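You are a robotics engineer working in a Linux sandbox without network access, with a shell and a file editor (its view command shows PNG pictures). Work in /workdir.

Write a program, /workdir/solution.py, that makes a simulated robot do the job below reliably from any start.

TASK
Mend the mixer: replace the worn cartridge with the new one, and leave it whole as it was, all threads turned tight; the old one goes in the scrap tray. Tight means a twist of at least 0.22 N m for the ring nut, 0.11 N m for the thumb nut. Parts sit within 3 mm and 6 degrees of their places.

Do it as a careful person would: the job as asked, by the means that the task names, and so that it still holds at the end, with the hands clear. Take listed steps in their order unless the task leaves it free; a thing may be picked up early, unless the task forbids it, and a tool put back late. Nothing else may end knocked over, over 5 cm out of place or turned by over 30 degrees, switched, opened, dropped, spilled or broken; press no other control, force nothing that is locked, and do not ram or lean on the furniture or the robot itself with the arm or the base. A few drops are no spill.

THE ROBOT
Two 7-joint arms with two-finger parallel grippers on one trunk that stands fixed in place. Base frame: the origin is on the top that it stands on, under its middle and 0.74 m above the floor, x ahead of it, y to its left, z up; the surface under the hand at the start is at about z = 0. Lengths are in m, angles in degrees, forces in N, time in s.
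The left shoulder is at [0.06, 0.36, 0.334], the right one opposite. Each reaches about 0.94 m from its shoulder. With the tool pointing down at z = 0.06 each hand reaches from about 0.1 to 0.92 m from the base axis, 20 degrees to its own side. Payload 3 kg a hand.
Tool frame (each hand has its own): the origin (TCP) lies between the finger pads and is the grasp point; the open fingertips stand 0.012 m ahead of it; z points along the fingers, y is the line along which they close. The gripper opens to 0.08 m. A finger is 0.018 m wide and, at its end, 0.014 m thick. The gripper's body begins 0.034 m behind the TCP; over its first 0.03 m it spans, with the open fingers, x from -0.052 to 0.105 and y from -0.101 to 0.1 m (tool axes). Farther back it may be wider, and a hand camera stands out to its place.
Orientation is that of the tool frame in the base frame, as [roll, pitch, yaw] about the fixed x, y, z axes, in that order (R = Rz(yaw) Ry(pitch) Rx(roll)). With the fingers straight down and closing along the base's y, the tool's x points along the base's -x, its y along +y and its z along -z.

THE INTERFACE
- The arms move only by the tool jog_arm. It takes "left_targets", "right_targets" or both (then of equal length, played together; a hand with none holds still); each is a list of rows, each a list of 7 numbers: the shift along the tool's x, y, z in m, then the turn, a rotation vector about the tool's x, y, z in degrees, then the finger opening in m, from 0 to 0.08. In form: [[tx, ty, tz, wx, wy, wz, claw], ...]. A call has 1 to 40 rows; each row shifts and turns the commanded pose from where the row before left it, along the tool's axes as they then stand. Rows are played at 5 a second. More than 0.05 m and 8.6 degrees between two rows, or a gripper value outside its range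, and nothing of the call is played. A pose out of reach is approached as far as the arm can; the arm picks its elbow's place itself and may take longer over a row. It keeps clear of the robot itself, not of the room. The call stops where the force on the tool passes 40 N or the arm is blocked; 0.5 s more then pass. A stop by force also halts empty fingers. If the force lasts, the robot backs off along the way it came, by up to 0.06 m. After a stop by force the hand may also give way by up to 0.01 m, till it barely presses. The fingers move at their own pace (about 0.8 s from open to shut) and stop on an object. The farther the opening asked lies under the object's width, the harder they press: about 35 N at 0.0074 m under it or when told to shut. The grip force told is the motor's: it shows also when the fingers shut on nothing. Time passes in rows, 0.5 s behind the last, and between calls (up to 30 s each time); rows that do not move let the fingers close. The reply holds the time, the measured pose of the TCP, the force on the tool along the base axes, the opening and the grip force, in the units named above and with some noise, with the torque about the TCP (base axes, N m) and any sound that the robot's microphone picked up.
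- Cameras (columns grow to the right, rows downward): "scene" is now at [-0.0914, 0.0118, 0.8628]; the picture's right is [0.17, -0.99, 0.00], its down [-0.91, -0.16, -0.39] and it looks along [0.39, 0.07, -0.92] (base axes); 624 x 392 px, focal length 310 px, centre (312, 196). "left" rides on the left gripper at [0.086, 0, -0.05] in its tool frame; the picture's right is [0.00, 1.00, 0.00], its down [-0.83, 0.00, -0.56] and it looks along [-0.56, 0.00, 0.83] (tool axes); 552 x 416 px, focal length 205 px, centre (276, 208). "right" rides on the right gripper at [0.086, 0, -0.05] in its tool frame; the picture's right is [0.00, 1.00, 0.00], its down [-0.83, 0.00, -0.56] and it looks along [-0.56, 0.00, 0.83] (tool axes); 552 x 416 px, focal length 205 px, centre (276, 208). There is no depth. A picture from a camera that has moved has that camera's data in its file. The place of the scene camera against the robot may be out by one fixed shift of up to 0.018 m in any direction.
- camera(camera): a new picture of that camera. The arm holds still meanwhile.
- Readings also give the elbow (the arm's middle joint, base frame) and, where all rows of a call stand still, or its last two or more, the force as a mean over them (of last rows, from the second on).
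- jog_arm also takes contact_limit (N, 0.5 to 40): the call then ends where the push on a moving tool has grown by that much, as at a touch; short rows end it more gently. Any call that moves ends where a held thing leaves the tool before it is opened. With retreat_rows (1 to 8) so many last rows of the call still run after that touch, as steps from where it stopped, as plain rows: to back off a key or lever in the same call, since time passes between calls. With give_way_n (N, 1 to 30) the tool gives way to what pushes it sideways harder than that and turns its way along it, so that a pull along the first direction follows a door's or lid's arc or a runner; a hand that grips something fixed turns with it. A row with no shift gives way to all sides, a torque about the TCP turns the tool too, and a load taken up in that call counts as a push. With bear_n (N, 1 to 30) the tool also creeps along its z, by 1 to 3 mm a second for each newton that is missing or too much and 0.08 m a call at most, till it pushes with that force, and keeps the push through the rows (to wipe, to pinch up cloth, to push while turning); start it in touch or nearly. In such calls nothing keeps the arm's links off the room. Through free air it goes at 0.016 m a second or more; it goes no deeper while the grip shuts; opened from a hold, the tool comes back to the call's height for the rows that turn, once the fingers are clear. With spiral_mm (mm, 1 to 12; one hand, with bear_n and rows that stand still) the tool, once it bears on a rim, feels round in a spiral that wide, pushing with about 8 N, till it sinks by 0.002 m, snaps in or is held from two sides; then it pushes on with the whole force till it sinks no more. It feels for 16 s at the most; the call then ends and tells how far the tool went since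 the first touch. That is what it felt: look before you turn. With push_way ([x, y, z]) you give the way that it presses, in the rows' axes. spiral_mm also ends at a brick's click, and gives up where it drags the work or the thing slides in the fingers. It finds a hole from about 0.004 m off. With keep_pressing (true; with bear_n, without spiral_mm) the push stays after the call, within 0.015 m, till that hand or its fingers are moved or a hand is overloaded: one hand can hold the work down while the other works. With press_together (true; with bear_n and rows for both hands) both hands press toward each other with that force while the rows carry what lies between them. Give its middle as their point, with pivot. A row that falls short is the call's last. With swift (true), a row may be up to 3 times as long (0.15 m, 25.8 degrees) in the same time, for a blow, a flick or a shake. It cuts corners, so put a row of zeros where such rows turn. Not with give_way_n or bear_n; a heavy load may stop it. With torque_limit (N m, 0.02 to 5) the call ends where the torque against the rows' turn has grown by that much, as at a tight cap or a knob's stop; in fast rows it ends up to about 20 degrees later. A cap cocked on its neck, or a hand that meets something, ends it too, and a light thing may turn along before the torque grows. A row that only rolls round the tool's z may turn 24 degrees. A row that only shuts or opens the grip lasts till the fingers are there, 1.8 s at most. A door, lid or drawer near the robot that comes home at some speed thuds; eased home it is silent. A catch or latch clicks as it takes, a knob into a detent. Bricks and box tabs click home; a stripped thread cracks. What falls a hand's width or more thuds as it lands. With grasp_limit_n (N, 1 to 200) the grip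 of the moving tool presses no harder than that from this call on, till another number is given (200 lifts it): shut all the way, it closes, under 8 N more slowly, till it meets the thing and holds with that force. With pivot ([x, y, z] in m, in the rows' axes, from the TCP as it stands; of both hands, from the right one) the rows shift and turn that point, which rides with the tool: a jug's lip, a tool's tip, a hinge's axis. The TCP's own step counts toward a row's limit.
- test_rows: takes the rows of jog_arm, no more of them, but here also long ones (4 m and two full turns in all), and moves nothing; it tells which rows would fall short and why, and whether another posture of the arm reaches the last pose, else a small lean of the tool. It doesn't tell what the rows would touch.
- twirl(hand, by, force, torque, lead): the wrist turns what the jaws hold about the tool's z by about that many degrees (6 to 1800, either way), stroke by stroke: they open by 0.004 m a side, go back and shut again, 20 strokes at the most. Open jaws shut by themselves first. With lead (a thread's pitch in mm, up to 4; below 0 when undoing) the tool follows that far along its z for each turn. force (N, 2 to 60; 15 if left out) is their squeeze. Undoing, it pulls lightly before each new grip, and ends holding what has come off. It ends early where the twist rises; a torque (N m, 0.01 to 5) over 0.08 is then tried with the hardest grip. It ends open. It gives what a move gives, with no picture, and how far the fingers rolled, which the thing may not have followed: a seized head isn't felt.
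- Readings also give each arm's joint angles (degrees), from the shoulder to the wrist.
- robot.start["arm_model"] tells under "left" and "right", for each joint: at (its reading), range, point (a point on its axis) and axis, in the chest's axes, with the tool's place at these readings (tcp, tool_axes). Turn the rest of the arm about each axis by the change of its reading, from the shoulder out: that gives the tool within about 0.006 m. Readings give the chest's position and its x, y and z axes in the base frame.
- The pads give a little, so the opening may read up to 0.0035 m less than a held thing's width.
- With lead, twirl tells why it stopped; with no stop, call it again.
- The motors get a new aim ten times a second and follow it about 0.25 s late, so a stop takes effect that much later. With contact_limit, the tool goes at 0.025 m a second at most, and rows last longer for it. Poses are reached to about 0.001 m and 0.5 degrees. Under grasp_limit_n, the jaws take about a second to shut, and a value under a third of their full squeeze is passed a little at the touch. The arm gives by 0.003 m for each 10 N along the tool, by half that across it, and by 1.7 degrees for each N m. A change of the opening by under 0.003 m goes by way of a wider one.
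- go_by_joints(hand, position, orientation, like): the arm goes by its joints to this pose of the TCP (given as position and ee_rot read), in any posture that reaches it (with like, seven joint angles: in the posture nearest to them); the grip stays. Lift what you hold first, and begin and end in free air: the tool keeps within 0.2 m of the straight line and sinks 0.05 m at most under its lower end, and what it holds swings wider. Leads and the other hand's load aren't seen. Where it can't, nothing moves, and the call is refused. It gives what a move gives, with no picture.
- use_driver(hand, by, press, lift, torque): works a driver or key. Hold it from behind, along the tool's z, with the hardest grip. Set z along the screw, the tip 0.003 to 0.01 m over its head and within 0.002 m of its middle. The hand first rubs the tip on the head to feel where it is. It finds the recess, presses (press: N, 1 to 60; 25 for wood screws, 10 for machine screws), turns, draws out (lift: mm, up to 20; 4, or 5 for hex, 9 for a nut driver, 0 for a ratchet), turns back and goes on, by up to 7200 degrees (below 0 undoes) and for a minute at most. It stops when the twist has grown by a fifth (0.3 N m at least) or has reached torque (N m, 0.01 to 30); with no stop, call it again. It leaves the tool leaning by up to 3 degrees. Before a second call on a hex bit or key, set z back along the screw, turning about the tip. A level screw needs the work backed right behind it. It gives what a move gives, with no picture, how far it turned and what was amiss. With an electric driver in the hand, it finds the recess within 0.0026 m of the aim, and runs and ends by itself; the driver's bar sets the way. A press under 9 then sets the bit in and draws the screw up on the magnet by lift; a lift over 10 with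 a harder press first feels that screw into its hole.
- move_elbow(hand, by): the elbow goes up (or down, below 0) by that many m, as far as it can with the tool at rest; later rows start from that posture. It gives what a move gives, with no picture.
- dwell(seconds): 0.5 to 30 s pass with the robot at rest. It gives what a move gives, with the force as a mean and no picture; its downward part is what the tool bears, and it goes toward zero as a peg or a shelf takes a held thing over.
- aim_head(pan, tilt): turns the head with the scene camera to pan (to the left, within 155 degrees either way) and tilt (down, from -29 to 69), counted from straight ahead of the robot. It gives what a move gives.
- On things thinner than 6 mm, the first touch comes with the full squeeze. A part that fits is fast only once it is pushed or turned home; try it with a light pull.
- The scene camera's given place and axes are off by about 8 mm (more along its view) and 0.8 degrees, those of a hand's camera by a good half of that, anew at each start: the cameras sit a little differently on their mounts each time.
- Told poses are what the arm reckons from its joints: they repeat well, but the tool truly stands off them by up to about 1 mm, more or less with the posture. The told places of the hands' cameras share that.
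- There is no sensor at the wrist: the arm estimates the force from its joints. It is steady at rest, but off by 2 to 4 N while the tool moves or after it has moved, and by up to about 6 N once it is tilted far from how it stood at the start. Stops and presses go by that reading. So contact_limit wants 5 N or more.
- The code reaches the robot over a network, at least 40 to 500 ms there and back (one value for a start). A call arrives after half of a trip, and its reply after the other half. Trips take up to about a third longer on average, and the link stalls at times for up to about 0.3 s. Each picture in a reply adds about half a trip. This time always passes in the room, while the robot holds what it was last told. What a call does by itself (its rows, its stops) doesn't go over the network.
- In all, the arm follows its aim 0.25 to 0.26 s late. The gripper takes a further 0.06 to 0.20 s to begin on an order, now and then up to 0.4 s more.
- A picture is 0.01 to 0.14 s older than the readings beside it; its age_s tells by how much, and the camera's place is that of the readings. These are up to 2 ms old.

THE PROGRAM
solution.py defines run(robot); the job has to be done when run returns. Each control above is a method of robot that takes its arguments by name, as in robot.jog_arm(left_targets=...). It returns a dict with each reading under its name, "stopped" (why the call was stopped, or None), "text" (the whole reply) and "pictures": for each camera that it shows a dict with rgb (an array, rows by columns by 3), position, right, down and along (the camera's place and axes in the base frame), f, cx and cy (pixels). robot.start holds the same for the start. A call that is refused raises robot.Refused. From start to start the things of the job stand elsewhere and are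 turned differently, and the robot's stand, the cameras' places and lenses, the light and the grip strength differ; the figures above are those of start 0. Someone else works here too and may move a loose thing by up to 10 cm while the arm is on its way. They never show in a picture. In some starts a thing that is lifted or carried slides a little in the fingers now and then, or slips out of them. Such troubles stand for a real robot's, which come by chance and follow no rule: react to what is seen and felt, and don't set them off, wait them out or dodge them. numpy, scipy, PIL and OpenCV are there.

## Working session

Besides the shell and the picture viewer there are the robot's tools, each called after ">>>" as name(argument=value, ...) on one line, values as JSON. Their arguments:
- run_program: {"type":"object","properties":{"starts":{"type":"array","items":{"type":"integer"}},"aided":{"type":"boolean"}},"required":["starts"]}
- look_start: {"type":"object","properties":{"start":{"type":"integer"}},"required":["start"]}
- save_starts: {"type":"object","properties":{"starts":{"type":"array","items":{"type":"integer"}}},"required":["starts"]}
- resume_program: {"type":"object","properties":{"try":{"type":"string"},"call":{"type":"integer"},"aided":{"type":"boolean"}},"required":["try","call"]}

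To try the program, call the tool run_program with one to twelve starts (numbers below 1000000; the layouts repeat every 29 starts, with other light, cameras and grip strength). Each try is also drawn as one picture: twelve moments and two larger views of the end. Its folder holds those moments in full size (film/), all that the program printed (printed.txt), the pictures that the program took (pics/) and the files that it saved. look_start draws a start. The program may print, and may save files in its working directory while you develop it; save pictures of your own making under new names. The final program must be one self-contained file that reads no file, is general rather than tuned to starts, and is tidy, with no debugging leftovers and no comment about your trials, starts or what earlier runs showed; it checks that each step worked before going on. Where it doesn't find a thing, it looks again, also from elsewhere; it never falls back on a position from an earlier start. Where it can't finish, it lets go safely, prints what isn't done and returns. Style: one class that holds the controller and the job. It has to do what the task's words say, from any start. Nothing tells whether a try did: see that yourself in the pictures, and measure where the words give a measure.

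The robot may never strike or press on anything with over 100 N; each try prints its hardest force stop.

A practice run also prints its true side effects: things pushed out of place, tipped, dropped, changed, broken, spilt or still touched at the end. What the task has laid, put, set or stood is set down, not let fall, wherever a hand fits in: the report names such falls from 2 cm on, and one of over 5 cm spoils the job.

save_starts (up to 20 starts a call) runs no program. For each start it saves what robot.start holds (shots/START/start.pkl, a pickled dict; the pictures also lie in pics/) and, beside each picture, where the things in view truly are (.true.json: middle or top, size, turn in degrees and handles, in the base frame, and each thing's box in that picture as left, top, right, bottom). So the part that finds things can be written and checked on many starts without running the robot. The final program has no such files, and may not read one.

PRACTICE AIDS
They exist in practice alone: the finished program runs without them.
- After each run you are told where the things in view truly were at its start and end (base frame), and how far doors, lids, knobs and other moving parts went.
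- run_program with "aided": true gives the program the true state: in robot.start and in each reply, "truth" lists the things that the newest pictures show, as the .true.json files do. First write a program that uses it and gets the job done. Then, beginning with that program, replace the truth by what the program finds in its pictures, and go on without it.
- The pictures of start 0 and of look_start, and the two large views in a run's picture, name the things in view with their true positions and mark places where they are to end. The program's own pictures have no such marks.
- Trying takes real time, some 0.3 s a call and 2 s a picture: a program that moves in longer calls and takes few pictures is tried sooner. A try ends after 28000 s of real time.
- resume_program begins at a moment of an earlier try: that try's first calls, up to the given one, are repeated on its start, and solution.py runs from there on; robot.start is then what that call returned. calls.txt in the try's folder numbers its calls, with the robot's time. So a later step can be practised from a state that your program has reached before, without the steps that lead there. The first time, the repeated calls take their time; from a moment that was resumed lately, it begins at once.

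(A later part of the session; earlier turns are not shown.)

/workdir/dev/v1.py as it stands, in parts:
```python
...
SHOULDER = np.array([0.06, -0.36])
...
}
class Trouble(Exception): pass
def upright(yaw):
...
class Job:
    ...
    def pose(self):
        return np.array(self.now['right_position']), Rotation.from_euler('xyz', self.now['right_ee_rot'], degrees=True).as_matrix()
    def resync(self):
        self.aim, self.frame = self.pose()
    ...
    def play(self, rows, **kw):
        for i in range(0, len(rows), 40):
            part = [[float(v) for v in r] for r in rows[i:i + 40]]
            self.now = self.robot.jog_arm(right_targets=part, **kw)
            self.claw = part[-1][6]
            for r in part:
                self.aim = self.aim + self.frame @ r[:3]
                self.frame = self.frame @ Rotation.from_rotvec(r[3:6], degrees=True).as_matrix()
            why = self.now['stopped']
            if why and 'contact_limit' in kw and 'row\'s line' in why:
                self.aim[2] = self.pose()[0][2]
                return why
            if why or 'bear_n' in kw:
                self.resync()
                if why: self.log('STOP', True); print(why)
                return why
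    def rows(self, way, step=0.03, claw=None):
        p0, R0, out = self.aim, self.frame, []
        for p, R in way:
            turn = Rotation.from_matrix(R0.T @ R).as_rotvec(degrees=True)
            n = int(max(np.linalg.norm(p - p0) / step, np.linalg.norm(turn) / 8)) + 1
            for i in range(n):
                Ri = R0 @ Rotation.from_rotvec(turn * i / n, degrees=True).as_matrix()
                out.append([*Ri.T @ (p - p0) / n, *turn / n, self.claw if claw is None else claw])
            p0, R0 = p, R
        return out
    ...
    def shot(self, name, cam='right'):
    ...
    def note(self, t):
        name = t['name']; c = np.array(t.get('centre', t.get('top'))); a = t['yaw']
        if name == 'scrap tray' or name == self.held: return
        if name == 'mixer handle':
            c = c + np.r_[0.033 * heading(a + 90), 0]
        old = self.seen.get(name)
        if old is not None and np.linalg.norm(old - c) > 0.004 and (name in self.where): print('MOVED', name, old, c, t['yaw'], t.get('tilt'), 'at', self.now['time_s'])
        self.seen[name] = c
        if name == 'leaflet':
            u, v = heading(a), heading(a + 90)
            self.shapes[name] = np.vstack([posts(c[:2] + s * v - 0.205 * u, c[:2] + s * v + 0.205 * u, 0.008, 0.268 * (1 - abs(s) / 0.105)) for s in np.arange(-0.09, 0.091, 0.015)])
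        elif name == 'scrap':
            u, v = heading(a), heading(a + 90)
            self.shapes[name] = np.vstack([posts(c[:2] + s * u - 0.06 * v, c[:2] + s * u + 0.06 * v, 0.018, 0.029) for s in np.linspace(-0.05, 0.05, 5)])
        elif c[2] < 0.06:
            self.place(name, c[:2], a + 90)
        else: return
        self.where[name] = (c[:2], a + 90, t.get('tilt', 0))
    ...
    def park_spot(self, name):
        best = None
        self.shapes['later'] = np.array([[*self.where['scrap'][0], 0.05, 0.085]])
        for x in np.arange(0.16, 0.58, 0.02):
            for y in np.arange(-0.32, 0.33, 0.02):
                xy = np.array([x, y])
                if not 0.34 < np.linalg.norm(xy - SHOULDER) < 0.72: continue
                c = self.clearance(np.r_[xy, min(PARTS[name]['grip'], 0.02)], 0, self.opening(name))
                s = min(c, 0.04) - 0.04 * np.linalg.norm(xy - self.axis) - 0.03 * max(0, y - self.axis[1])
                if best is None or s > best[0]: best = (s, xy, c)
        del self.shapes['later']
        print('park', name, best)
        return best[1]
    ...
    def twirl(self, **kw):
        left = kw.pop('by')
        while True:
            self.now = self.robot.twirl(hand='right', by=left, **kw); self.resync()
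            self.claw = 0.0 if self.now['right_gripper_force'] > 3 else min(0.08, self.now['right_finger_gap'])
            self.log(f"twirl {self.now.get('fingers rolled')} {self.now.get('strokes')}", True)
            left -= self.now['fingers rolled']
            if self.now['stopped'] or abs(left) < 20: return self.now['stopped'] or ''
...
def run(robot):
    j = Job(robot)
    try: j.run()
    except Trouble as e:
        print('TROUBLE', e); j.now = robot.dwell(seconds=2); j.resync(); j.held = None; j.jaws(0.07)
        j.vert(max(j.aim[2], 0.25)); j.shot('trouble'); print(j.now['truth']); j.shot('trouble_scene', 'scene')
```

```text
truly, at the start (base frame, m): new cartridge middle [0.354, -0.01, 0.04], turned 168.0 degrees; dome cover middle [0.372, 0.18, 0.123], turned -90.0 degrees; mixer handle middle [0.339, 0.18, 0.156], turned -90.0 degrees; thumb nut middle [0.372, 0.18, 0.174], turned -90.0 degrees; scrap top [0.26, -0.154, 0.004], turned -106.0 degrees; leaflet middle [0.614, 0.088, 0.133], turned -99.0 degrees
truly, at the end (base frame, m): new cartridge middle [0.372, 0.18, 0.133], turned 167.0 degrees; dome cover middle [0.372, 0.18, 0.123], turned -91.0 degrees; mixer handle middle [0.339, 0.18, 0.156], turned -91.0 degrees; thumb nut middle [0.372, 0.18, 0.174], turned 90.0 degrees; worn cartridge middle [0.28, -0.131, 0.044], turned -90.0 degrees; scrap top [0.26, -0.154, 0.004], turned -106.0 degrees; leaflet middle [0.614, 0.088, 0.133], turned -99.0 degrees
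.0   row 2: TOUCH
[press] t=606.2 p=[0.3722, 0.1794, 0.1407] e=[0.1 0.  4. ] F=[-1.7, -3.7, 9.1] gap=0.0464 gf=37.2 TRUE rel=[ -0.2   0.6 -17.7] tilt=0 yaw=-91.0   
pick mixer handle [ 0.481 -0.261] 0.0 0.03
[grab mixer handle] t=623.2 p=[0.4816, -0.2608, 0.0153] e=[0.6 0.2 0.8] F=[-0.6, -1.5, 0.3] gap=0.0425 gf=37.1 TRUE rel=[-33.6  -0.2  -2.3] tilt=0 yaw=-90.0   
[lifted] t=624.8 p=[0.4807, -0.261, 0.056] e=[-0.3  0.   1.5] F=[-0.4, -0.1, -1.7] gap=0.0425 gf=36.9 TRUE rel=[-32.7   0.   -3. ] tilt=0 yaw=-90.0   
[over] t=631.9 p=[0.3719, 0.1801, 0.1996] e=[-0.1  0.1  0.1] F=[1.1, -0.2, -0.2] gap=0.0425 gf=36.9 TRUE rel=[-33.9   0.9  -1.6] tilt=1 yaw=-91.0 [84.8, 23.9, -26.8, 109.4, 14.0, 49.9, 51.1]  
[in 0.6] t=636.6 p=[0.3725, 0.1793, 0.1581] e=[ 0.5 -0.7  0. ] F=[1.1, 1.1, -1.9] gap=0.0425 gf=37.1 TRUE rel=[-33.5   0.7  -2.1] tilt=0 yaw=-91.0  snap row 16: TOUCH
[press] t=638.6 p=[0.3725, 0.1793, 0.1581] e=[ 0.5 -0.7  4. ] F=[1.7, -2.4, 6.5] gap=0.0425 gf=36.5 TRUE rel=[-33.5   0.7  -2.1] tilt=0 yaw=-91.0   
pick thumb nut [0.2  0.04] 0 0.03
[grab thumb nut] t=653.8 p=[0.1999, 0.0405, 0.015] e=[-0.1  0.5  0.5] F=[0.4, -0.4, -0.3] gap=0.0242 gf=36.8 TRUE rel=[ 0.1  0.5 -6. ] tilt=0 yaw=89.0   
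[lifted] t=655.4 p=[0.2001, 0.0397, 0.0542] e=[ 0.1 -0.3 -0.3] F=[-0.7, -1.1, -0.1] gap=0.0242 gf=36.7 TRUE rel=[-0.1  1.3 -6.2] tilt=0 yaw=89.0   
[over] t=661.1 p=[0.3723, 0.1803, 0.1991] e=[ 0.3  0.3 -0.4] F=[0.5, -0.6, 0.1] gap=0.0242 gf=36.8 TRUE rel=[-0.3  0.7 -6.1] tilt=0 yaw=89.0 [85.2, 24.1, -27.3, 109.4, 14.3, 49.8, 50.7]  
[in 0.5] t=663.9 p=[0.3722, 0.1793, 0.183] e=[ 0.2 -0.7  0. ] F=[0.7, -0.2, 0.3] gap=0.0242 gf=35.9 TRUE rel=[-0.2  0.7 -6. ] tilt=0 yaw=91.0   row 7: TOUCH
[twirl 970.0 6] t=727.7 p=[0.3713, 0.1794, 0.1788] e=[0. 0. 0.] F=[2.4, -0.2, -0.3] gap=0.0382 gf=0.1 TRUE rel=[ 0.7  0.6 -4.8] tilt=0 yaw=-158.0 [89.0, 27.1, -31.4, 109.5, 18.6, 48.9, 118.5]  
[twirl 111.0 3] t=752.3 p=[0.3714, 0.1795, 0.1784] e=[0. 0. 0.] F=[0.9, -0.8, -0.3] gap=0.039 gf=0.0 TRUE rel=[ 0.6  0.5 -4.4] tilt=0 yaw=90.0 [63.2, 23.5, -3.4, 110.2, 1.8, 46.8, 13.6]  the twist at the wrist rose to the torque asked for
[STOP] t=755.0 p=[0.3715, 0.1795, 0.1784] e=[0. 0. 0.] F=[0.6, 0.3, -0.3] gap=0.0238 gf=37.0 TRUE rel=[ 0.5  0.5 -4.4] tilt=0 yaw=90.0 [63.2, 23.5, -3.5, 110.1, 2.0, 46.8, 14.5]  row 3: the torque grew by the amount asked
stopped in row 3 (right hand): the torque grew by the amount asked; the commanded pose is now the measured one
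proof 1.0000000000000213

start 13: the program ran to its end; ended at 739 s after 232 calls; force stops 0; side effects: none; picture: runs/023_start13/film.png
truly, at the start (base frame, m): new cartridge middle [0.197, 0.091, 0.04], turned -84.0 degrees; dome cover middle [0.322, 0.23, 0.123], turned -90.0 degrees; mixer handle middle [0.289, 0.23, 0.156], turned -90.0 degrees; thumb nut middle [0.322, 0.23, 0.174], turned -90.0 degrees; scrap top [0.352, -0.011, 0.004], turned 167.0 degrees; leaflet middle [0.562, 0.349, 0.133], turned -93.0 degrees; scrap tray middle [0.352, -0.011, 0.014], turned 167.0 degrees
truly, at the end (base frame, m): dome cover middle [0.322, 0.23, 0.123], turned -90.0 degrees; mixer handle middle [0.289, 0.23, 0.156], turned -91.0 degrees; thumb nut middle [0.322, 0.23, 0.174], turned 90.0 degrees; worn cartridge middle [0.35, -0.011, 0.044], turned -90.0 degrees; scrap top [0.352, -0.011, 0.004], turned 167.0 degrees; leaflet middle [0.562, 0.349, 0.133], turned -93.0 degrees; scrap tray middle [0.352, -0.011, 0.014], turned 167.0 degrees
=-90.0  snap row 28: TOUCH
[press] t=580.9 p=[0.3225, 0.23, 0.141] e=[ 0.5 -0.   4. ] F=[-1.9, -1.7, 5.7] gap=0.0466 gf=26.2 TRUE rel=[ -0.5   0.  -18. ] tilt=0 yaw=-90.0   
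pick mixer handle [ 0.482 -0.18 ] 0.0 0.03
[grab mixer handle] t=599.2 p=[0.4818, -0.1803, 0.0153] e=[-0.2 -0.3  0.8] F=[-0.6, 0.7, 1.0] gap=0.0428 gf=26.3 TRUE rel=[-33.8   0.3  -2.3] tilt=0 yaw=-91.0   
[lifted] t=601.2 p=[0.4815, -0.1802, 0.0552] e=[-0.5 -0.2  0.7] F=[-1.2, 1.0, -0.5] gap=0.0428 gf=25.7 TRUE rel=[-33.5   0.2  -2.2] tilt=0 yaw=-91.0   
[over] t=608.7 p=[0.3228, 0.2304, 0.1989] e=[ 0.8  0.4 -0.6] F=[-0.9, 1.0, 0.7] gap=0.0428 gf=26.7 TRUE rel=[-32.8   0.6  -1.9] tilt=0 yaw=-91.0 [77.5, 25.8, -12.7, 103.9, 6.9, 51.3, 61.8]  
[in 1.0] t=613.4 p=[0.3218, 0.2298, 0.1585] e=[-0.2 -0.2  0. ] F=[-0.9, 0.8, 0.5] gap=0.0428 gf=25.6 TRUE rel=[-32.8   0.2  -2.5] tilt=0 yaw=-91.0  snap row 16: TOUCH
[press] t=615.3 p=[0.3218, 0.2298, 0.1584] e=[-0.2 -0.2  3.9] F=[-4.1, -3.8, 7.7] gap=0.0428 gf=25.8 TRUE rel=[-32.8   0.2  -2.4] tilt=0 yaw=-91.0   
pick thumb nut [ 0.561 -0.1  ] 0 0.03
[grab thumb nut] t=631.9 p=[0.5612, -0.1, 0.0143] e=[ 0.2  0.  -0.2] F=[-2.5, 2.0, 2.2] gap=0.0243 gf=25.9 TRUE rel=[-0.2  0.  -5.3] tilt=0 yaw=90.0   
[lifted] t=633.6 p=[0.561, -0.1005, 0.0548] e=[ 0.  -0.5  0.3] F=[0.1, 1.5, 0.2] gap=0.0243 gf=26.0 TRUE rel=[ 0.  -0.5 -5.8] tilt=0 yaw=90.0   
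[over] t=640.6 p=[0.3228, 0.2301, 0.1989] e=[ 0.8  0.1 -0.6] F=[0.1, 1.3, 1.2] gap=0.0243 gf=26.3 TRUE rel=[-0.8 -0.1 -5.9] tilt=1 yaw=90.0 [79.9, 25.8, -15.3, 104.3, 8.1, 50.8, 61.2]  
[in 0.3] t=643.6 p=[0.3222, 0.2299, 0.1828] e=[ 0.2 -0.1  0. ] F=[0.3, 1.3, 2.2] gap=0.0241 gf=25.8 TRUE rel=[-0.2  0.1 -5.8] tilt=0 yaw=90.0   row 7: TOUCH
[twirl 960.0 6] t=705.7 p=[0.3215, 0.2298, 0.1793] e=[0. 0. 0.] F=[0.1, 0.8, 0.3] gap=0.0385 gf=0.0 TRUE rel=[ 0.5  0.2 -5.3] tilt=0 yaw=-150.0 [84.0, 28.5, -20.0, 104.0, 12.7, 50.5, 118.7]  
[twirl 113.0 3] t=730.3 p=[0.3212, 0.23, 0.1786] e=[0. 0. 0.] F=[-0.1, 1.7, 0.9] gap=0.039 gf=0.2 TRUE rel=[ 0.8  0.  -4.6] tilt=0 yaw=90.0 [62.5, 27.0, 3.9, 104.4, -2.1, 49.2, 23.0]  the twist at the wrist rose to the torque asked for
[STOP] t=733.6 p=[0.3212, 0.23, 0.1786] e=[0. 0. 0.] F=[-0.8, 0.1, 1.5] gap=0.024 gf=25.8 TRUE rel=[ 0.8  0.  -4.6] tilt=0 yaw=90.0 [63.2, 26.9, 3.2, 104.5, -1.6, 49.1, 28.0]  row 5: the torque grew by the amount asked
stopped in row 5 (right hand): the torque grew by the amount asked; the commanded pose is now the measured one
proof 5.3000000000000185
```

```bash
cd /workdir; grep -h -c "" runs/023_start*/printed.txt | head -1; grep "MOVED\|SHORT\|spiral\]\|left the tool" runs/02[23]_start*/printed.txt | cut -c1-220; python3 - <<'E'
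import re,glob,numpy as np
for f in sorted(glob.glob('runs/02[23]_start*/printed.txt')):
    prev=None
    for l in open(f):
        m=re.match(r'\[(.*?)\] t=([\d.]+).*rel=\[(.*?)\] tilt=(\d+) yaw=([-\d.]+)',l)
        if not m: continue
        rel=np.array([float(v) for v in m[3].split()])
        if m[1].startswith('grab'): prev=rel; name=m[1]; continue
        if m[1].startswith('twirl') or m[1]=='STOP': prev=rel; continue
        if abs(rel[2]-prev[2])>1.6 or abs(np.hypot(*rel[:2])-np.hypot(*prev[:2]))>1.6 or int(m[4])>2: print(f[5:17],name,m[1],m[2],prev,rel,m[4])
        prev=rel
E
```

```text
78
runs/022_start1/printed.txt:[spiral] t=373.6 p=[0.3721, 0.0786, 0.15] e=[0. 0. 0.] F=[-0.4, 1.4, -1.3] gap=0.0072 gf=32.2 TRUE rel=[ -0.1   0.4 -16. ] tilt=2 yaw=134.0   stopped in row 5 (right hand): it sank and bears a
runs/022_start1/printed.txt:[SHORT] t=382.1 p=[0.2209, -0.0596, 0.1953] e=[-0.1 -0.6 -4.7] F=[0.7, -0.4, -0.4] gap=0.0612 gf=0.2  [-1.0, -52.7, 69.9, 160.2, 57.8, 61.7, 10.5]  
runs/022_start25/printed.txt:[SHORT] t=443.1 p=[0.3215, -0.1402, 0.1946] e=[-0.5 -0.2 -5.4] F=[-2.5, 0.2, -0.2] gap=0.061 gf=0.0  [34.5, -22.4, 6.4, 165.0, 3.7, 37.6, 37.7]  
runs/022_start3/printed.txt:MOVED mixer handle [ 0.559 -0.061  0.013] [ 0.6209 -0.0981  0.013 ] -85.0 0 at 234.6
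runs/022_start3/printed.txt:[SHORT] t=420.8 p=[0.442, -0.3197, 0.1936] e=[ 1.  -0.7 -6.4] F=[0.2, 0.3, -1.4] gap=0.0611 gf=0.1  [12.5, -14.3, -7.0, 157.7, -2.8, 36.8, 8.1]  
runs/022_start8/printed.txt:[SHORT] t=430.3 p=[0.3212, 0.2608, 0.1932] e=[-0.8 -0.2 -6.8] F=[-0.4, 0.3, 1.4] gap=0.061 gf=0.1  [54.5, 30.9, 14.7, 97.1, -9.4, 53.2, 72.7]  
runs/023_start11/printed.txt:[SHORT] t=498.2 p=[0.4042, -0.319, 0.1993] e=[ 5.2  1.  -0.7] F=[-0.6, 0.7, -0.1] gap=0.0682 gf=0.0  [24.2, -23.3, -19.7, 163.9, -12.2, 38.9, 14.8]  
runs/023_start12/printed.txt:[spiral] t=409.1 p=[0.3727, 0.178, 0.1505] e=[0. 0. 0.] F=[0.7, 1.0, 0.6] gap=0.007 gf=36.6 TRUE rel=[  0.3   1.  -16.5] tilt=2 yaw=167.0   row 5: it sank and bears again, or is held from two
runs/023_start12/printed.txt:[spiral] t=603.0 p=[0.3721, 0.1794, 0.1407] e=[0. 0. 0.] F=[0.4, -0.9, 0.8] gap=0.0464 gf=37.1 TRUE rel=[ -0.1   0.6 -17.7] tilt=0 yaw=-91.0  snap row 5: it sank and bears again, or is held f
runs/023_start13/printed.txt:[spiral] t=416.0 p=[0.3219, 0.2284, 0.1509] e=[0. 0. 0.] F=[-1.7, 2.9, 0.6] gap=0.0073 gf=26.0 TRUE rel=[  0.1   0.6 -16.9] tilt=2 yaw=-111.0   row 5: it sank and bears again, or is held from
runs/023_start4/printed.txt:[SHORT] t=583.0 p=[0.4199, -0.2388, 0.2031] e=[-0.1  1.2  3.1] F=[0.0, 0.9, -2.0] gap=0.0448 gf=0.1  [35.8, -17.4, -18.4, 158.2, -9.2, 38.6, 25.3]  
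runs/023_start5/printed.txt:[STOP] t=307.1 p=[0.3728, 0.1788, 0.2173] e=[0. 0. 0.] F=[0.2, -2.1, -1.3] gap=0.0 gf=25.0 TRUE rel=[ -1.8   2.2 -91.3] tilt=9 yaw=5.0 [4.6, 38.4, 63.7, 107.2, -40.1, 60.2, -196.0]  row 7: the
runs/023_start5/printed.txt:stopped in row 7 (right hand): the held thing left the tool; the commanded pose is now the measured one
runs/023_start6/printed.txt:[spiral] t=382.8 p=[0.3722, 0.0781, 0.1502] e=[0. 0. 0.] F=[0.3, 0.9, -0.2] gap=0.0071 gf=30.0 TRUE rel=[  0.8   0.9 -16.2] tilt=2 yaw=-68.0   row 5: it sank and bears again, or is held from t
runs/023_start9/printed.txt:[SHORT] t=565.9 p=[0.3972, -0.3212, 0.2006] e=[-3.8 -1.2  0.6] F=[1.4, 0.2, 0.0] gap=0.0633 gf=0.0  [20.2, -24.6, -15.6, 165.1, -10.3, 39.1, 14.4]  
022_start8/p grab worn cartridge over spot 388.0 [ -0.4   0.  -16. ] [ -1.2  -2.8 -16.1] 11
022_start8/p grab worn cartridge put 392.6 [ -1.2  -2.8 -16.1] [ -1.8  -2.6 -15.9] 11
023_start20/ grab thumb nut pull 129.6 [ 0.   0.2 -6.9] [-0.1 -0.1 -7. ] 3
023_start20/ grab thumb nut lifted 130.6 [-0.1 -0.1 -7. ] [-0.2  0.1 -6.2] 3
023_start4/p grab thumb nut in 2.6 601.2 [ 1.  -0.8 -6.9] [-1.3 -0.4 -7.1] 6
023_start6/p grab worn cartridge over spot 339.2 [  0.7  -0.4 -17.6] [  0.1  -0.6 -16.7] 4
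023_start6/p grab worn cartridge put 342.6 [  0.1  -0.6 -16.7] [ -0.3  -0.7 -17.2] 4
```

```bash
cd /workdir && grep "park\|pick" runs/022_start25/printed.txt runs/023_start4/printed.txt runs/022_start3/printed.txt | cut -c1-200; grep -B3 -A3 MOVED runs/022_start3/printed.txt | cut -c1-200; grep "dome\|\[pull\|lifted" runs/022_start25/printed.txt | cut -c1-200 | head -12
```

```text
runs/022_start25/printed.txt:park thumb nut (np.float64(0.024582399667912005), array([ 0.38, -0.14]), np.float64(0.042433032742624444))
runs/022_start25/printed.txt:   parked (array([ 0.38, -0.14]), 189.0, 0) [ 0.38 -0.14]
runs/022_start25/printed.txt:park mixer handle (np.float64(0.021513074890615266), array([ 0.52, -0.16]), np.float64(0.0404213844256531))
runs/022_start25/printed.txt:   parked (array([ 0.521, -0.159]), 0.0, 0) [ 0.52 -0.16]
runs/022_start25/printed.txt:park dome cover (np.float64(0.01896730164719705), array([ 0.4 , -0.28]), np.float64(0.05270297544426335))
runs/022_start25/printed.txt:   parked (array([ 0.399, -0.28 ]), -9.0, 0) [ 0.4  -0.28]
runs/022_start25/printed.txt:park ring nut (np.float64(0.012075979094091352), array([ 0.32, -0.14]), np.float64(0.02700000000000005))
runs/022_start25/printed.txt:   parked (array([ 0.322, -0.14 ]), 180.0, 0) [ 0.32 -0.14]
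runs/022_start25/printed.txt:   parked (array([0.242, 0.018]), 0.0, 0) [0.242 0.018]
runs/022_start25/printed.txt:pick new cartridge [0.355 0.268] 230 0.009475931713393115
runs/022_start25/printed.txt:pick ring nut [ 0.322 -0.14 ] 0 0.03
runs/023_start4/printed.txt:park thumb nut (np.float64(0.021748727583160724), array([ 0.42, -0.24]), np.float64(0.03900000000000001))
runs/023_start4/printed.txt:   parked (array([ 0.42, -0.24]), 182.0, 0) [ 0.42 -0.24]
runs/023_start4/printed.txt:park mixer handle (np.float64(0.01928308903335249), array([ 0.56, -0.28]), np.float64(0.043))
runs/023_start4/printed.txt:   parked (array([ 0.557 , -0.2796]), -1.0, 0) [ 0.56 -0.28]
runs/023_start4/printed.txt:park dome cover (np.float64(0.006112737327382217), array([0.4 , 0.08]), np.float64(0.011185645763378264))
runs/023_start4/printed.txt:   parked (array([0.401, 0.08 ]), 0.0, 0) [0.4  0.08]
runs/023_start4/printed.txt:park ring nut (np.float64(0.003986820309698479), array([ 0.46, -0.16]), np.float64(0.01866436778875641))
runs/023_start4/printed.txt:   parked (array([ 0.461, -0.16 ]), 180.0, 0) [ 0.46 -0.16]
runs/023_start4/printed.txt:   parked (array([ 0.334, -0.072]), 0.0, 0) [ 0.334 -0.072]
runs/023_start4/printed.txt:pick new cartridge [0.219 0.066] 60 0.0288
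runs/023_start4/printed.txt:pick ring nut [ 0.461 -0.16 ] 0 0.01789048385803051
runs/023_start4/printed.txt:pick dome cover [0.401 0.08 ] -10 0.01912817955477519
runs/023_start4/printed.txt:pick mixer handle [ 0.557  -0.2796] -1.0 0.02998
runs/023_start4/printed.txt:pick thumb nut [ 0.42 -0.24] 0 0.03
runs/022_start3/printed.txt:park thumb nut (np.float64(0.031088084934732946), array([0.24, 0.  ]), np.float64(0.03900000000000001))
runs/022_start3/printed.txt:   parked (array([0.239, 0.   ]), 181.0, 0) [0.24 0.  ]
runs/022_start3/printed.txt:park mixer handle (np.float64(0.02648000000000001), array([ 0.56, -0.06]), np.float64(0.04029799763096249))
runs/022_start3/printed.txt:   parked (array([ 0.559, -0.061]), 0.0, 0) [ 0.56 -0.06]
runs/022_start3/printed.txt:park dome cover (np.float64(0.020476347412711017), array([ 0.54, -0.2 ]), np.float64(0.038))
runs/022_start3/printed.txt:   parked (array([ 0.541, -0.198]), 0.0, 0) [ 0.54 -0.2 ]
runs/022_start3/printed.txt:park ring nut (np.float64(0.01945058638306193), array([ 0.44, -0.32]), np.float64(0.04486252328302391))
runs/022_start3/printed.txt:   parked (array([ 0.441, -0.319]), 178.0, 0) [ 0.44 -0.32]
runs/022_start3/printed.txt:   parked (array([ 0.345, -0.161]), 0.0, 0) [ 0.345 -0.16 ]
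runs/022_start3/printed.txt:pick new cartridge [0.423 0.04 ] 30 0.0187571979223748
runs/022_start3/printed.txt:pick ring nut [ 0.441 -0.319] 0 0.03
[over spot] t=221.2 p=[0.5409, -0.1987, 0.0789] e=[ 0.9  1.3 -1.6] F=[-0.4, 0.1, -1.7] gap=0.0464 gf=45.3 TRUE rel=[  0.1   0.7 -16.9] tilt=0 yaw=-90.0 [19.4, 20.1, -0.8, 135.7, 0.7, 24.1, 17.9]  
[put] t=225.5 p=[0.541, -0.1981, 0.0349] e=[1.  1.9 0. ] F=[0.1, -0.3, -0.9] gap=0.0464 gf=45.1 TRUE rel=[  0.    0.1 -16.9] tilt=0 yaw=-90.0   stopped in row 9 (right hand): the force on the tool cha
   parked (array([ 0.541, -0.198]), 0.0, 0) [ 0.54 -0.2 ]
MOVED mixer handle [ 0.559 -0.061  0.013] [ 0.6209 -0.0981  0.013 ] -85.0 0 at 234.6
[grab ring nut] t=240.6 p=[0.322, 0.1799, 0.1407] e=[ 0.  -0.1  0.5] F=[0.3, -0.9, -1.1] gap=0.039 gf=45.4 TRUE rel=[  0.    0.1 -20.7] tilt=0 yaw=-90.0   
[twirl -840.0 6] t=308.7 p=[0.3233, 0.1796, 0.1438] e=[0. 0. 0.] F=[1.2, 0.0, 0.0] gap=0.0605 gf=0.0 TRUE rel=[ -1.3   0.4 -20.8] tilt=0 yaw=29.0 [32.4, 27.8, 32.7, 115.5, -21.2, 42.7, -42.5]  
[twirl -350.0 3] t=333.8 p=[0.3223, 0.1796, 0.1469] e=[0. 0. 0.] F=[0.5, -0.2, 0.2] gap=0.0399 gf=26.1 TRUE rel=[ -0.3   0.4 -17.9] tilt=0 yaw=19.0 [8.4, 42.8, 60.5, 113.3, -47.4, 53.3, -196.5]  it ha
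[pull] t=138.0 p=[0.2724, 0.2292, 0.195] e=[ 0.  -0.1  0.3] F=[-1.8, -1.0, -2.6] gap=0.024 gf=43.2 TRUE rel=[-0.4 -0.2 -5. ] tilt=1 yaw=21.0   
[lifted] t=139.1 p=[0.2725, 0.2291, 0.2037] e=[ 0.1 -0.2  0.2] F=[-1.3, -0.2, -0.8] gap=0.024 gf=43.5 TRUE rel=[-0.5 -0.1 -4.7] tilt=1 yaw=21.0   
[pull] t=189.4 p=[0.2723, 0.2295, 0.1658] e=[ 0.3 -0.5  0.3] F=[-1.5, 0.5, -1.4] gap=0.0427 gf=43.8 TRUE rel=[-33.3   0.5  -0.8] tilt=0 yaw=-90.0  pop 
[lifted] t=191.1 p=[0.2722, 0.2293, 0.2036] e=[ 0.2 -0.7  0.1] F=[-0.4, -0.6, -1.2] gap=0.0427 gf=44.5 TRUE rel=[-34.2   0.7  -1.6] tilt=0 yaw=-90.0   
[grab dome cover] t=220.6 p=[0.2719, 0.2296, 0.1404] e=[-0.1 -0.4 -0.1] F=[-1.8, -1.5, 0.0] gap=0.0464 gf=44.1 TRUE rel=[  0.1   0.4 -17.4] tilt=0 yaw=-90.0   
[pull] t=224.2 p=[0.2719, 0.2297, 0.1488] e=[-0.1 -0.3  0.3] F=[-2.2, -0.4, -1.6] gap=0.0464 gf=43.6 TRUE rel=[  0.1   0.3 -16.8] tilt=0 yaw=-90.0  pop 
[lifted] t=226.7 p=[0.2719, 0.2301, 0.2244] e=[-0.1  0.1 -0.1] F=[-1.7, -0.5, -0.9] gap=0.0464 gf=43.8 TRUE rel=[  0.1  -0.1 -17.4] tilt=0 yaw=-90.0   
park dome cover (np.float64(0.01896730164719705), array([ 0.4 , -0.28]), np.float64(0.05270297544426335))
[pull] t=349.2 p=[0.2728, 0.2292, 0.1539] e=[ 0.5 -0.4 -0.2] F=[-1.1, 0.0, -2.2] gap=0.0397 gf=42.8 TRUE rel=[ -0.8   0.8 -16.9] tilt=0 yaw=19.0   
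[lifted] t=351.5 p=[0.2726, 0.2292, 0.2173] e=[ 0.3 -0.4  0.3] F=[-1.7, -0.9, -1.7] gap=0.0397 gf=43.4 TRUE rel=[ -0.6   0.8 -17.3] tilt=0 yaw=19.0   
[pull] t=386.1 p=[0.2723, 0.2297, 0.158] e=[ 0.3 -0.3  0. ] F=[-2.0, -1.5, -2.7] gap=0.007 gf=43.9 TRUE rel=[ -0.3   0.3 -16. ] tilt=0 yaw=-90.0   
[lifted] t=387.8 p=[0.2726, 0.2303, 0.1895] e=[0.6 0.3 0.5] F=[-0.8, -1.5, -1.6] gap=0.007 gf=44.6 TRUE rel=[ -0.6  -0.3 -16.5] tilt=0 yaw=-90.0   
```

View /workdir/runs/023_start5/film.png

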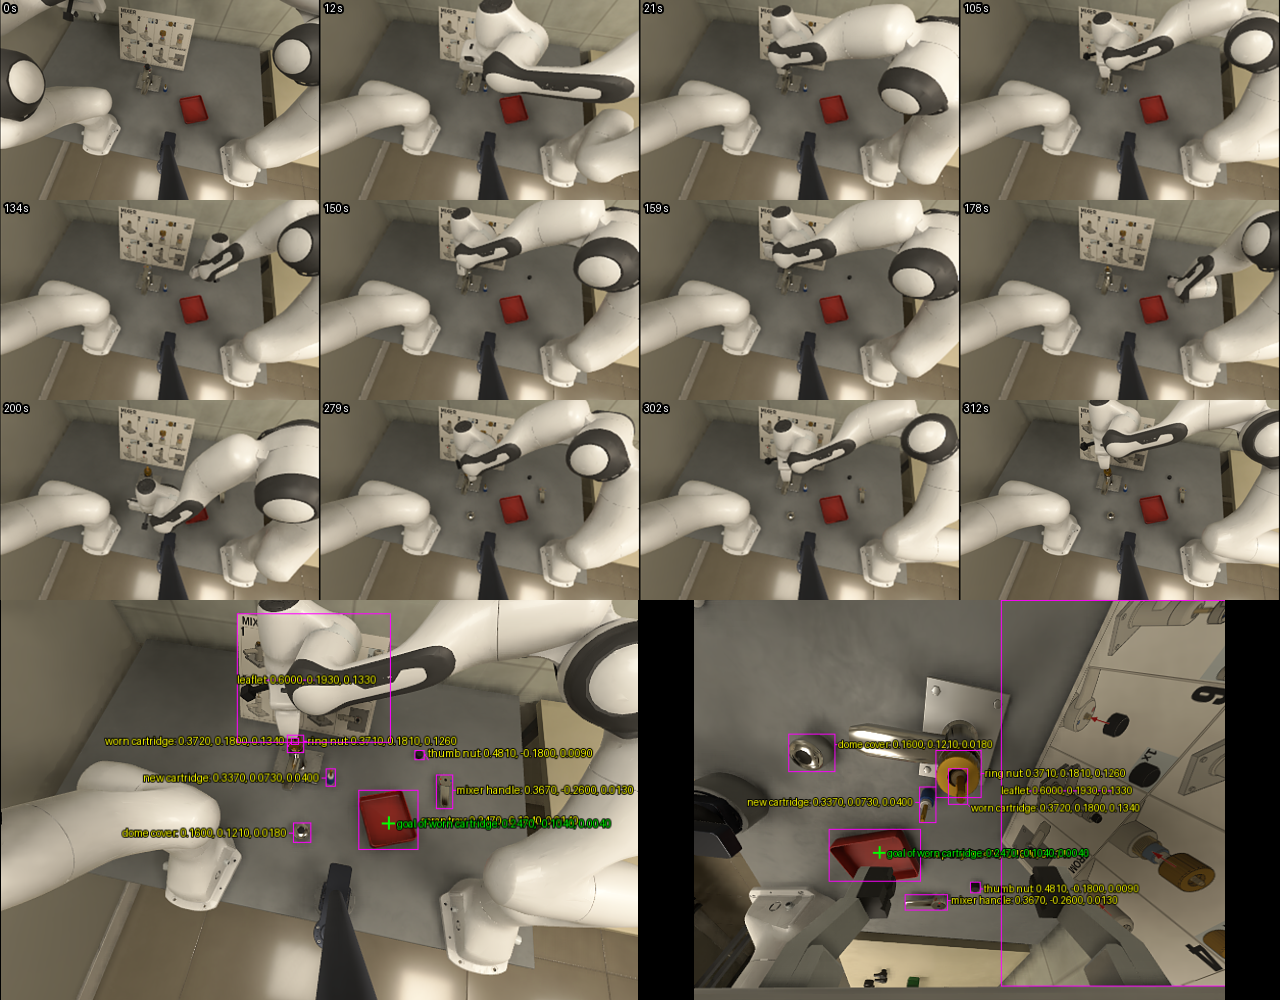

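```bash
cd /workdir && cat > dev/data.py <<'E'
import pickle, glob, cv2, numpy as np, os
np.set_printoptions(precision=4, suppress=True, linewidth=200)
def load(f):
    d=pickle.load(open(f,'rb')); d['rgb']=cv2.imdecode(d['png'],1)[:,:,::-1].copy(); d['file']=f
    d['label']=os.path.basename(f)[5:-4]
    return d
def tr(d,name):
    for t in d['truth'] or []:
        if t['name']==name: return t
def files(pat,run='02[23]_*'): return sorted(glob.glob(f'/workdir/runs/{run}/v*_{pat}.pkl'))
E
python3 - <<'E'
import sys; sys.path.insert(0,'dev')
from data import *
for f in files('*dome*','022_start25')+files('*handle*','023_start4'):
    d=load(f); r=d['read']; t=tr(d,'dome cover' if 'dome' in f else 'mixer handle')
    print(d['label'],r['right_position'],r['right_ee_rot'],r['right_joint angles'],t and (t['centre'],t['yaw']))
print({k:v for k,v in d.items() if k not in('png','rgb','truth','read')})
E
```

```text
on_domecover [0.2723, 0.2295, 0.2045] [-179.9, 0.0, -179.9] [51.0, 23.0, 20.8, 108.6, -10.4, 50.3, 76.8] ([0.272, 0.23, 0.123], -90.0)
grip_domecover [0.2719, 0.2296, 0.1404] [179.9, -0.3, 180.0] [52.2, 29.0, 19.1, 110.0, -13.0, 43.1, 78.6] ([0.272, 0.23, 0.123], -90.0)
off_domecover [0.2719, 0.2301, 0.2244] [179.9, -0.3, 180.0] [50.7, 21.3, 21.2, 107.9, -9.2, 52.4, 76.1] ([0.272, 0.23, 0.207], -90.0)
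down_domecover [0.3987, -0.2795, 0.0809] [-179.9, -0.1, 180.0] [8.7, 2.8, 4.3, 164.9, -1.2, 12.4, 14.2] ([0.399, -0.279, 0.063], -99.0)
left_domecover [0.3987, -0.28, 0.0803] [180.0, 0.0, 180.0] [8.0, 3.0, 5.0, 164.9, -1.3, 12.1, 14.2] ([0.399, -0.28, 0.018], -99.0)
on_mixerhandle [0.3222, 0.1802, 0.2052] [-179.9, 0.0, -179.9] [59.4, 17.6, 5.0, 114.9, -2.1, 47.7, 65.5] ([0.289, 0.18, 0.156], -90.0)
grip_mixerhandle [0.3221, 0.1799, 0.1574] [179.7, -0.1, -179.9] [59.2, 22.0, 5.0, 116.4, -2.5, 41.4, 65.6] ([0.289, 0.179, 0.155], -90.0)
off_mixerhandle [0.3224, 0.1798, 0.2038] [179.7, -0.1, -179.9] [58.8, 17.5, 5.5, 115.3, -2.0, 47.0, 65.3] ([0.289, 0.179, 0.202], -90.0)
down_mixerhandle [0.559, -0.28, 0.0589] [179.8, 0.1, 179.6] [23.2, 23.6, -12.3, 135.2, 13.7, 22.0, -0.5] ([0.525, -0.28, 0.057], -91.0)
left_mixerhandle [0.5583, -0.2802, 0.0598] [179.8, 0.1, 179.6] [23.0, 23.5, -12.1, 135.3, 13.4, 22.1, -0.3] ([0.524, -0.279, 0.013], -91.0)
far_mixerhandle [0.5573, -0.2798, 0.1999] [179.8, 0.0, 179.2] [24.4, 3.8, -15.2, 135.6, 1.9, 40.7, 8.6] ([0.524, -0.279, 0.013], -91.0)
near_mixerhandle [0.5571, -0.2793, 0.0573] [179.8, 0.0, 179.1] [23.5, 23.8, -12.5, 135.4, 14.1, 21.8, -0.2] ([0.524, -0.279, 0.013], -91.0)
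grip2_mixerhandle [0.5576, -0.2792, 0.0144] [179.8, 0.1, 179.1] [20.9, 30.5, -9.2, 133.4, 16.7, 17.1, -2.2] ([0.524, -0.279, 0.013], -90.0)
up_mixerhandle [0.5571, -0.2794, 0.0546] [179.8, 0.1, 179.1] [23.2, 24.1, -12.1, 135.4, 14.0, 21.4, -0.1] ([0.524, -0.279, 0.053], -90.0)
over_mixerhandle [0.3216, 0.1797, 0.1994] [-179.9, 0.1, 179.9] [60.5, 17.9, 3.9, 115.3, -1.8, 46.9, 65.5] ([0.289, 0.179, 0.198], -90.0)
in_mixerhandle [0.3212, 0.1807, 0.1578] [179.9, 0.0, 179.9] [60.3, 22.0, 4.0, 116.3, -2.2, 41.7, 65.7] ([0.289, 0.18, 0.156], -90.0)
done_mixerhandle [0.3214, 0.1803, 0.2051] [-179.6, 0.2, 179.9] [60.2, 17.6, 4.3, 114.8, -2.2, 48.0, 65.8] ([0.289, 0.18, 0.156], -90.0)
{'position': array([0.2358, 0.1809, 0.255 ]), 'right': array([ 0.0012,  1.    , -0.0073]), 'down': array([0.8256, 0.0031, 0.5642]), 'along': array([ 0.5642, -0.0067, -0.8256]), 'f': 205.1, 'cx': 276.0, 'cy': 208.0, 'age_s': 0.071, 'held': None, 'file': '/workdir/runs/023_start4/v064_done_mixerhandle.pkl', 'label': 'done_mixerhandle'}
```

```bash
cd /workdir && python3 - <<'E'
s=open('dev/v1.py').read()
s=s.replace("class Trouble(Exception): pass","""import builtins
_log = open('log.txt', 'w')
def print(*a): builtins.print(*a, file=_log, flush=True)
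def say(*a): builtins.print(*a); print(*a)
class Trouble(Exception): pass""")
s=s.replace("""            self.claw = part[-1][6]
""","""            self.claw = part[-1][6]; self.watch(len(part), kw)
""")
s=s.replace("    def rows(self, way","""    def watch(self, n, kw):
        cur = None
        for t in self.now.get('truth') or []:
            if t['name'] == self.held:
                p, R = self.pose()
                cur = (self.held, 1000 * R.T @ (np.array(t['centre']) - p), t['yaw'] - np.degrees(np.arctan2(R[1, 0], R[0, 0])), t['tilt'])
        old = getattr(self, 'rel', None); self.rel = cur
        if cur and old and cur[0] == old[0]:
            dy = (cur[2] - old[2] + 180) % 360 - 180
            if np.abs(cur[1] - old[1]).max() > 1.7 or abs(dy) > 3.5 or abs(cur[3] - old[3]) > 2:
                say('SLIDE', self.held, self.now['time_s'], n, list(kw), np.round(cur[1] - old[1], 1), round(dy), cur[3], self.now['right_position'], self.now['right_finger_gap'])
    def rows(self, way""")
s=s.replace("self.now = self.robot.twirl(hand='right', by=left, **kw); self.resync()","self.now = self.robot.twirl(hand='right', by=left, **kw); self.resync(); self.rel = None")
s=s.replace("print('MOVED'","say('MOVED'")
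s=s.replace("print('TROUBLE', e);","say('TROUBLE', e, j.held, j.now['time_s'], j.now['right_position']); held = j.held;")
s=s.replace("print(j.now['truth']); j.shot('trouble_scene', 'scene')","say([t for t in j.now['truth'] if t['name'] == held]); j.shot('trouble_scene', 'scene')")
s=s.replace("if not 0.34 < np.linalg.norm(xy - SHOULDER) < 0.72","if not 0.38 < np.linalg.norm(xy - SHOULDER) < 0.72")
open('dev/v1.py','w').write(s)
E
cp dev/v1.py solution.py
```

```text
(no output)
```

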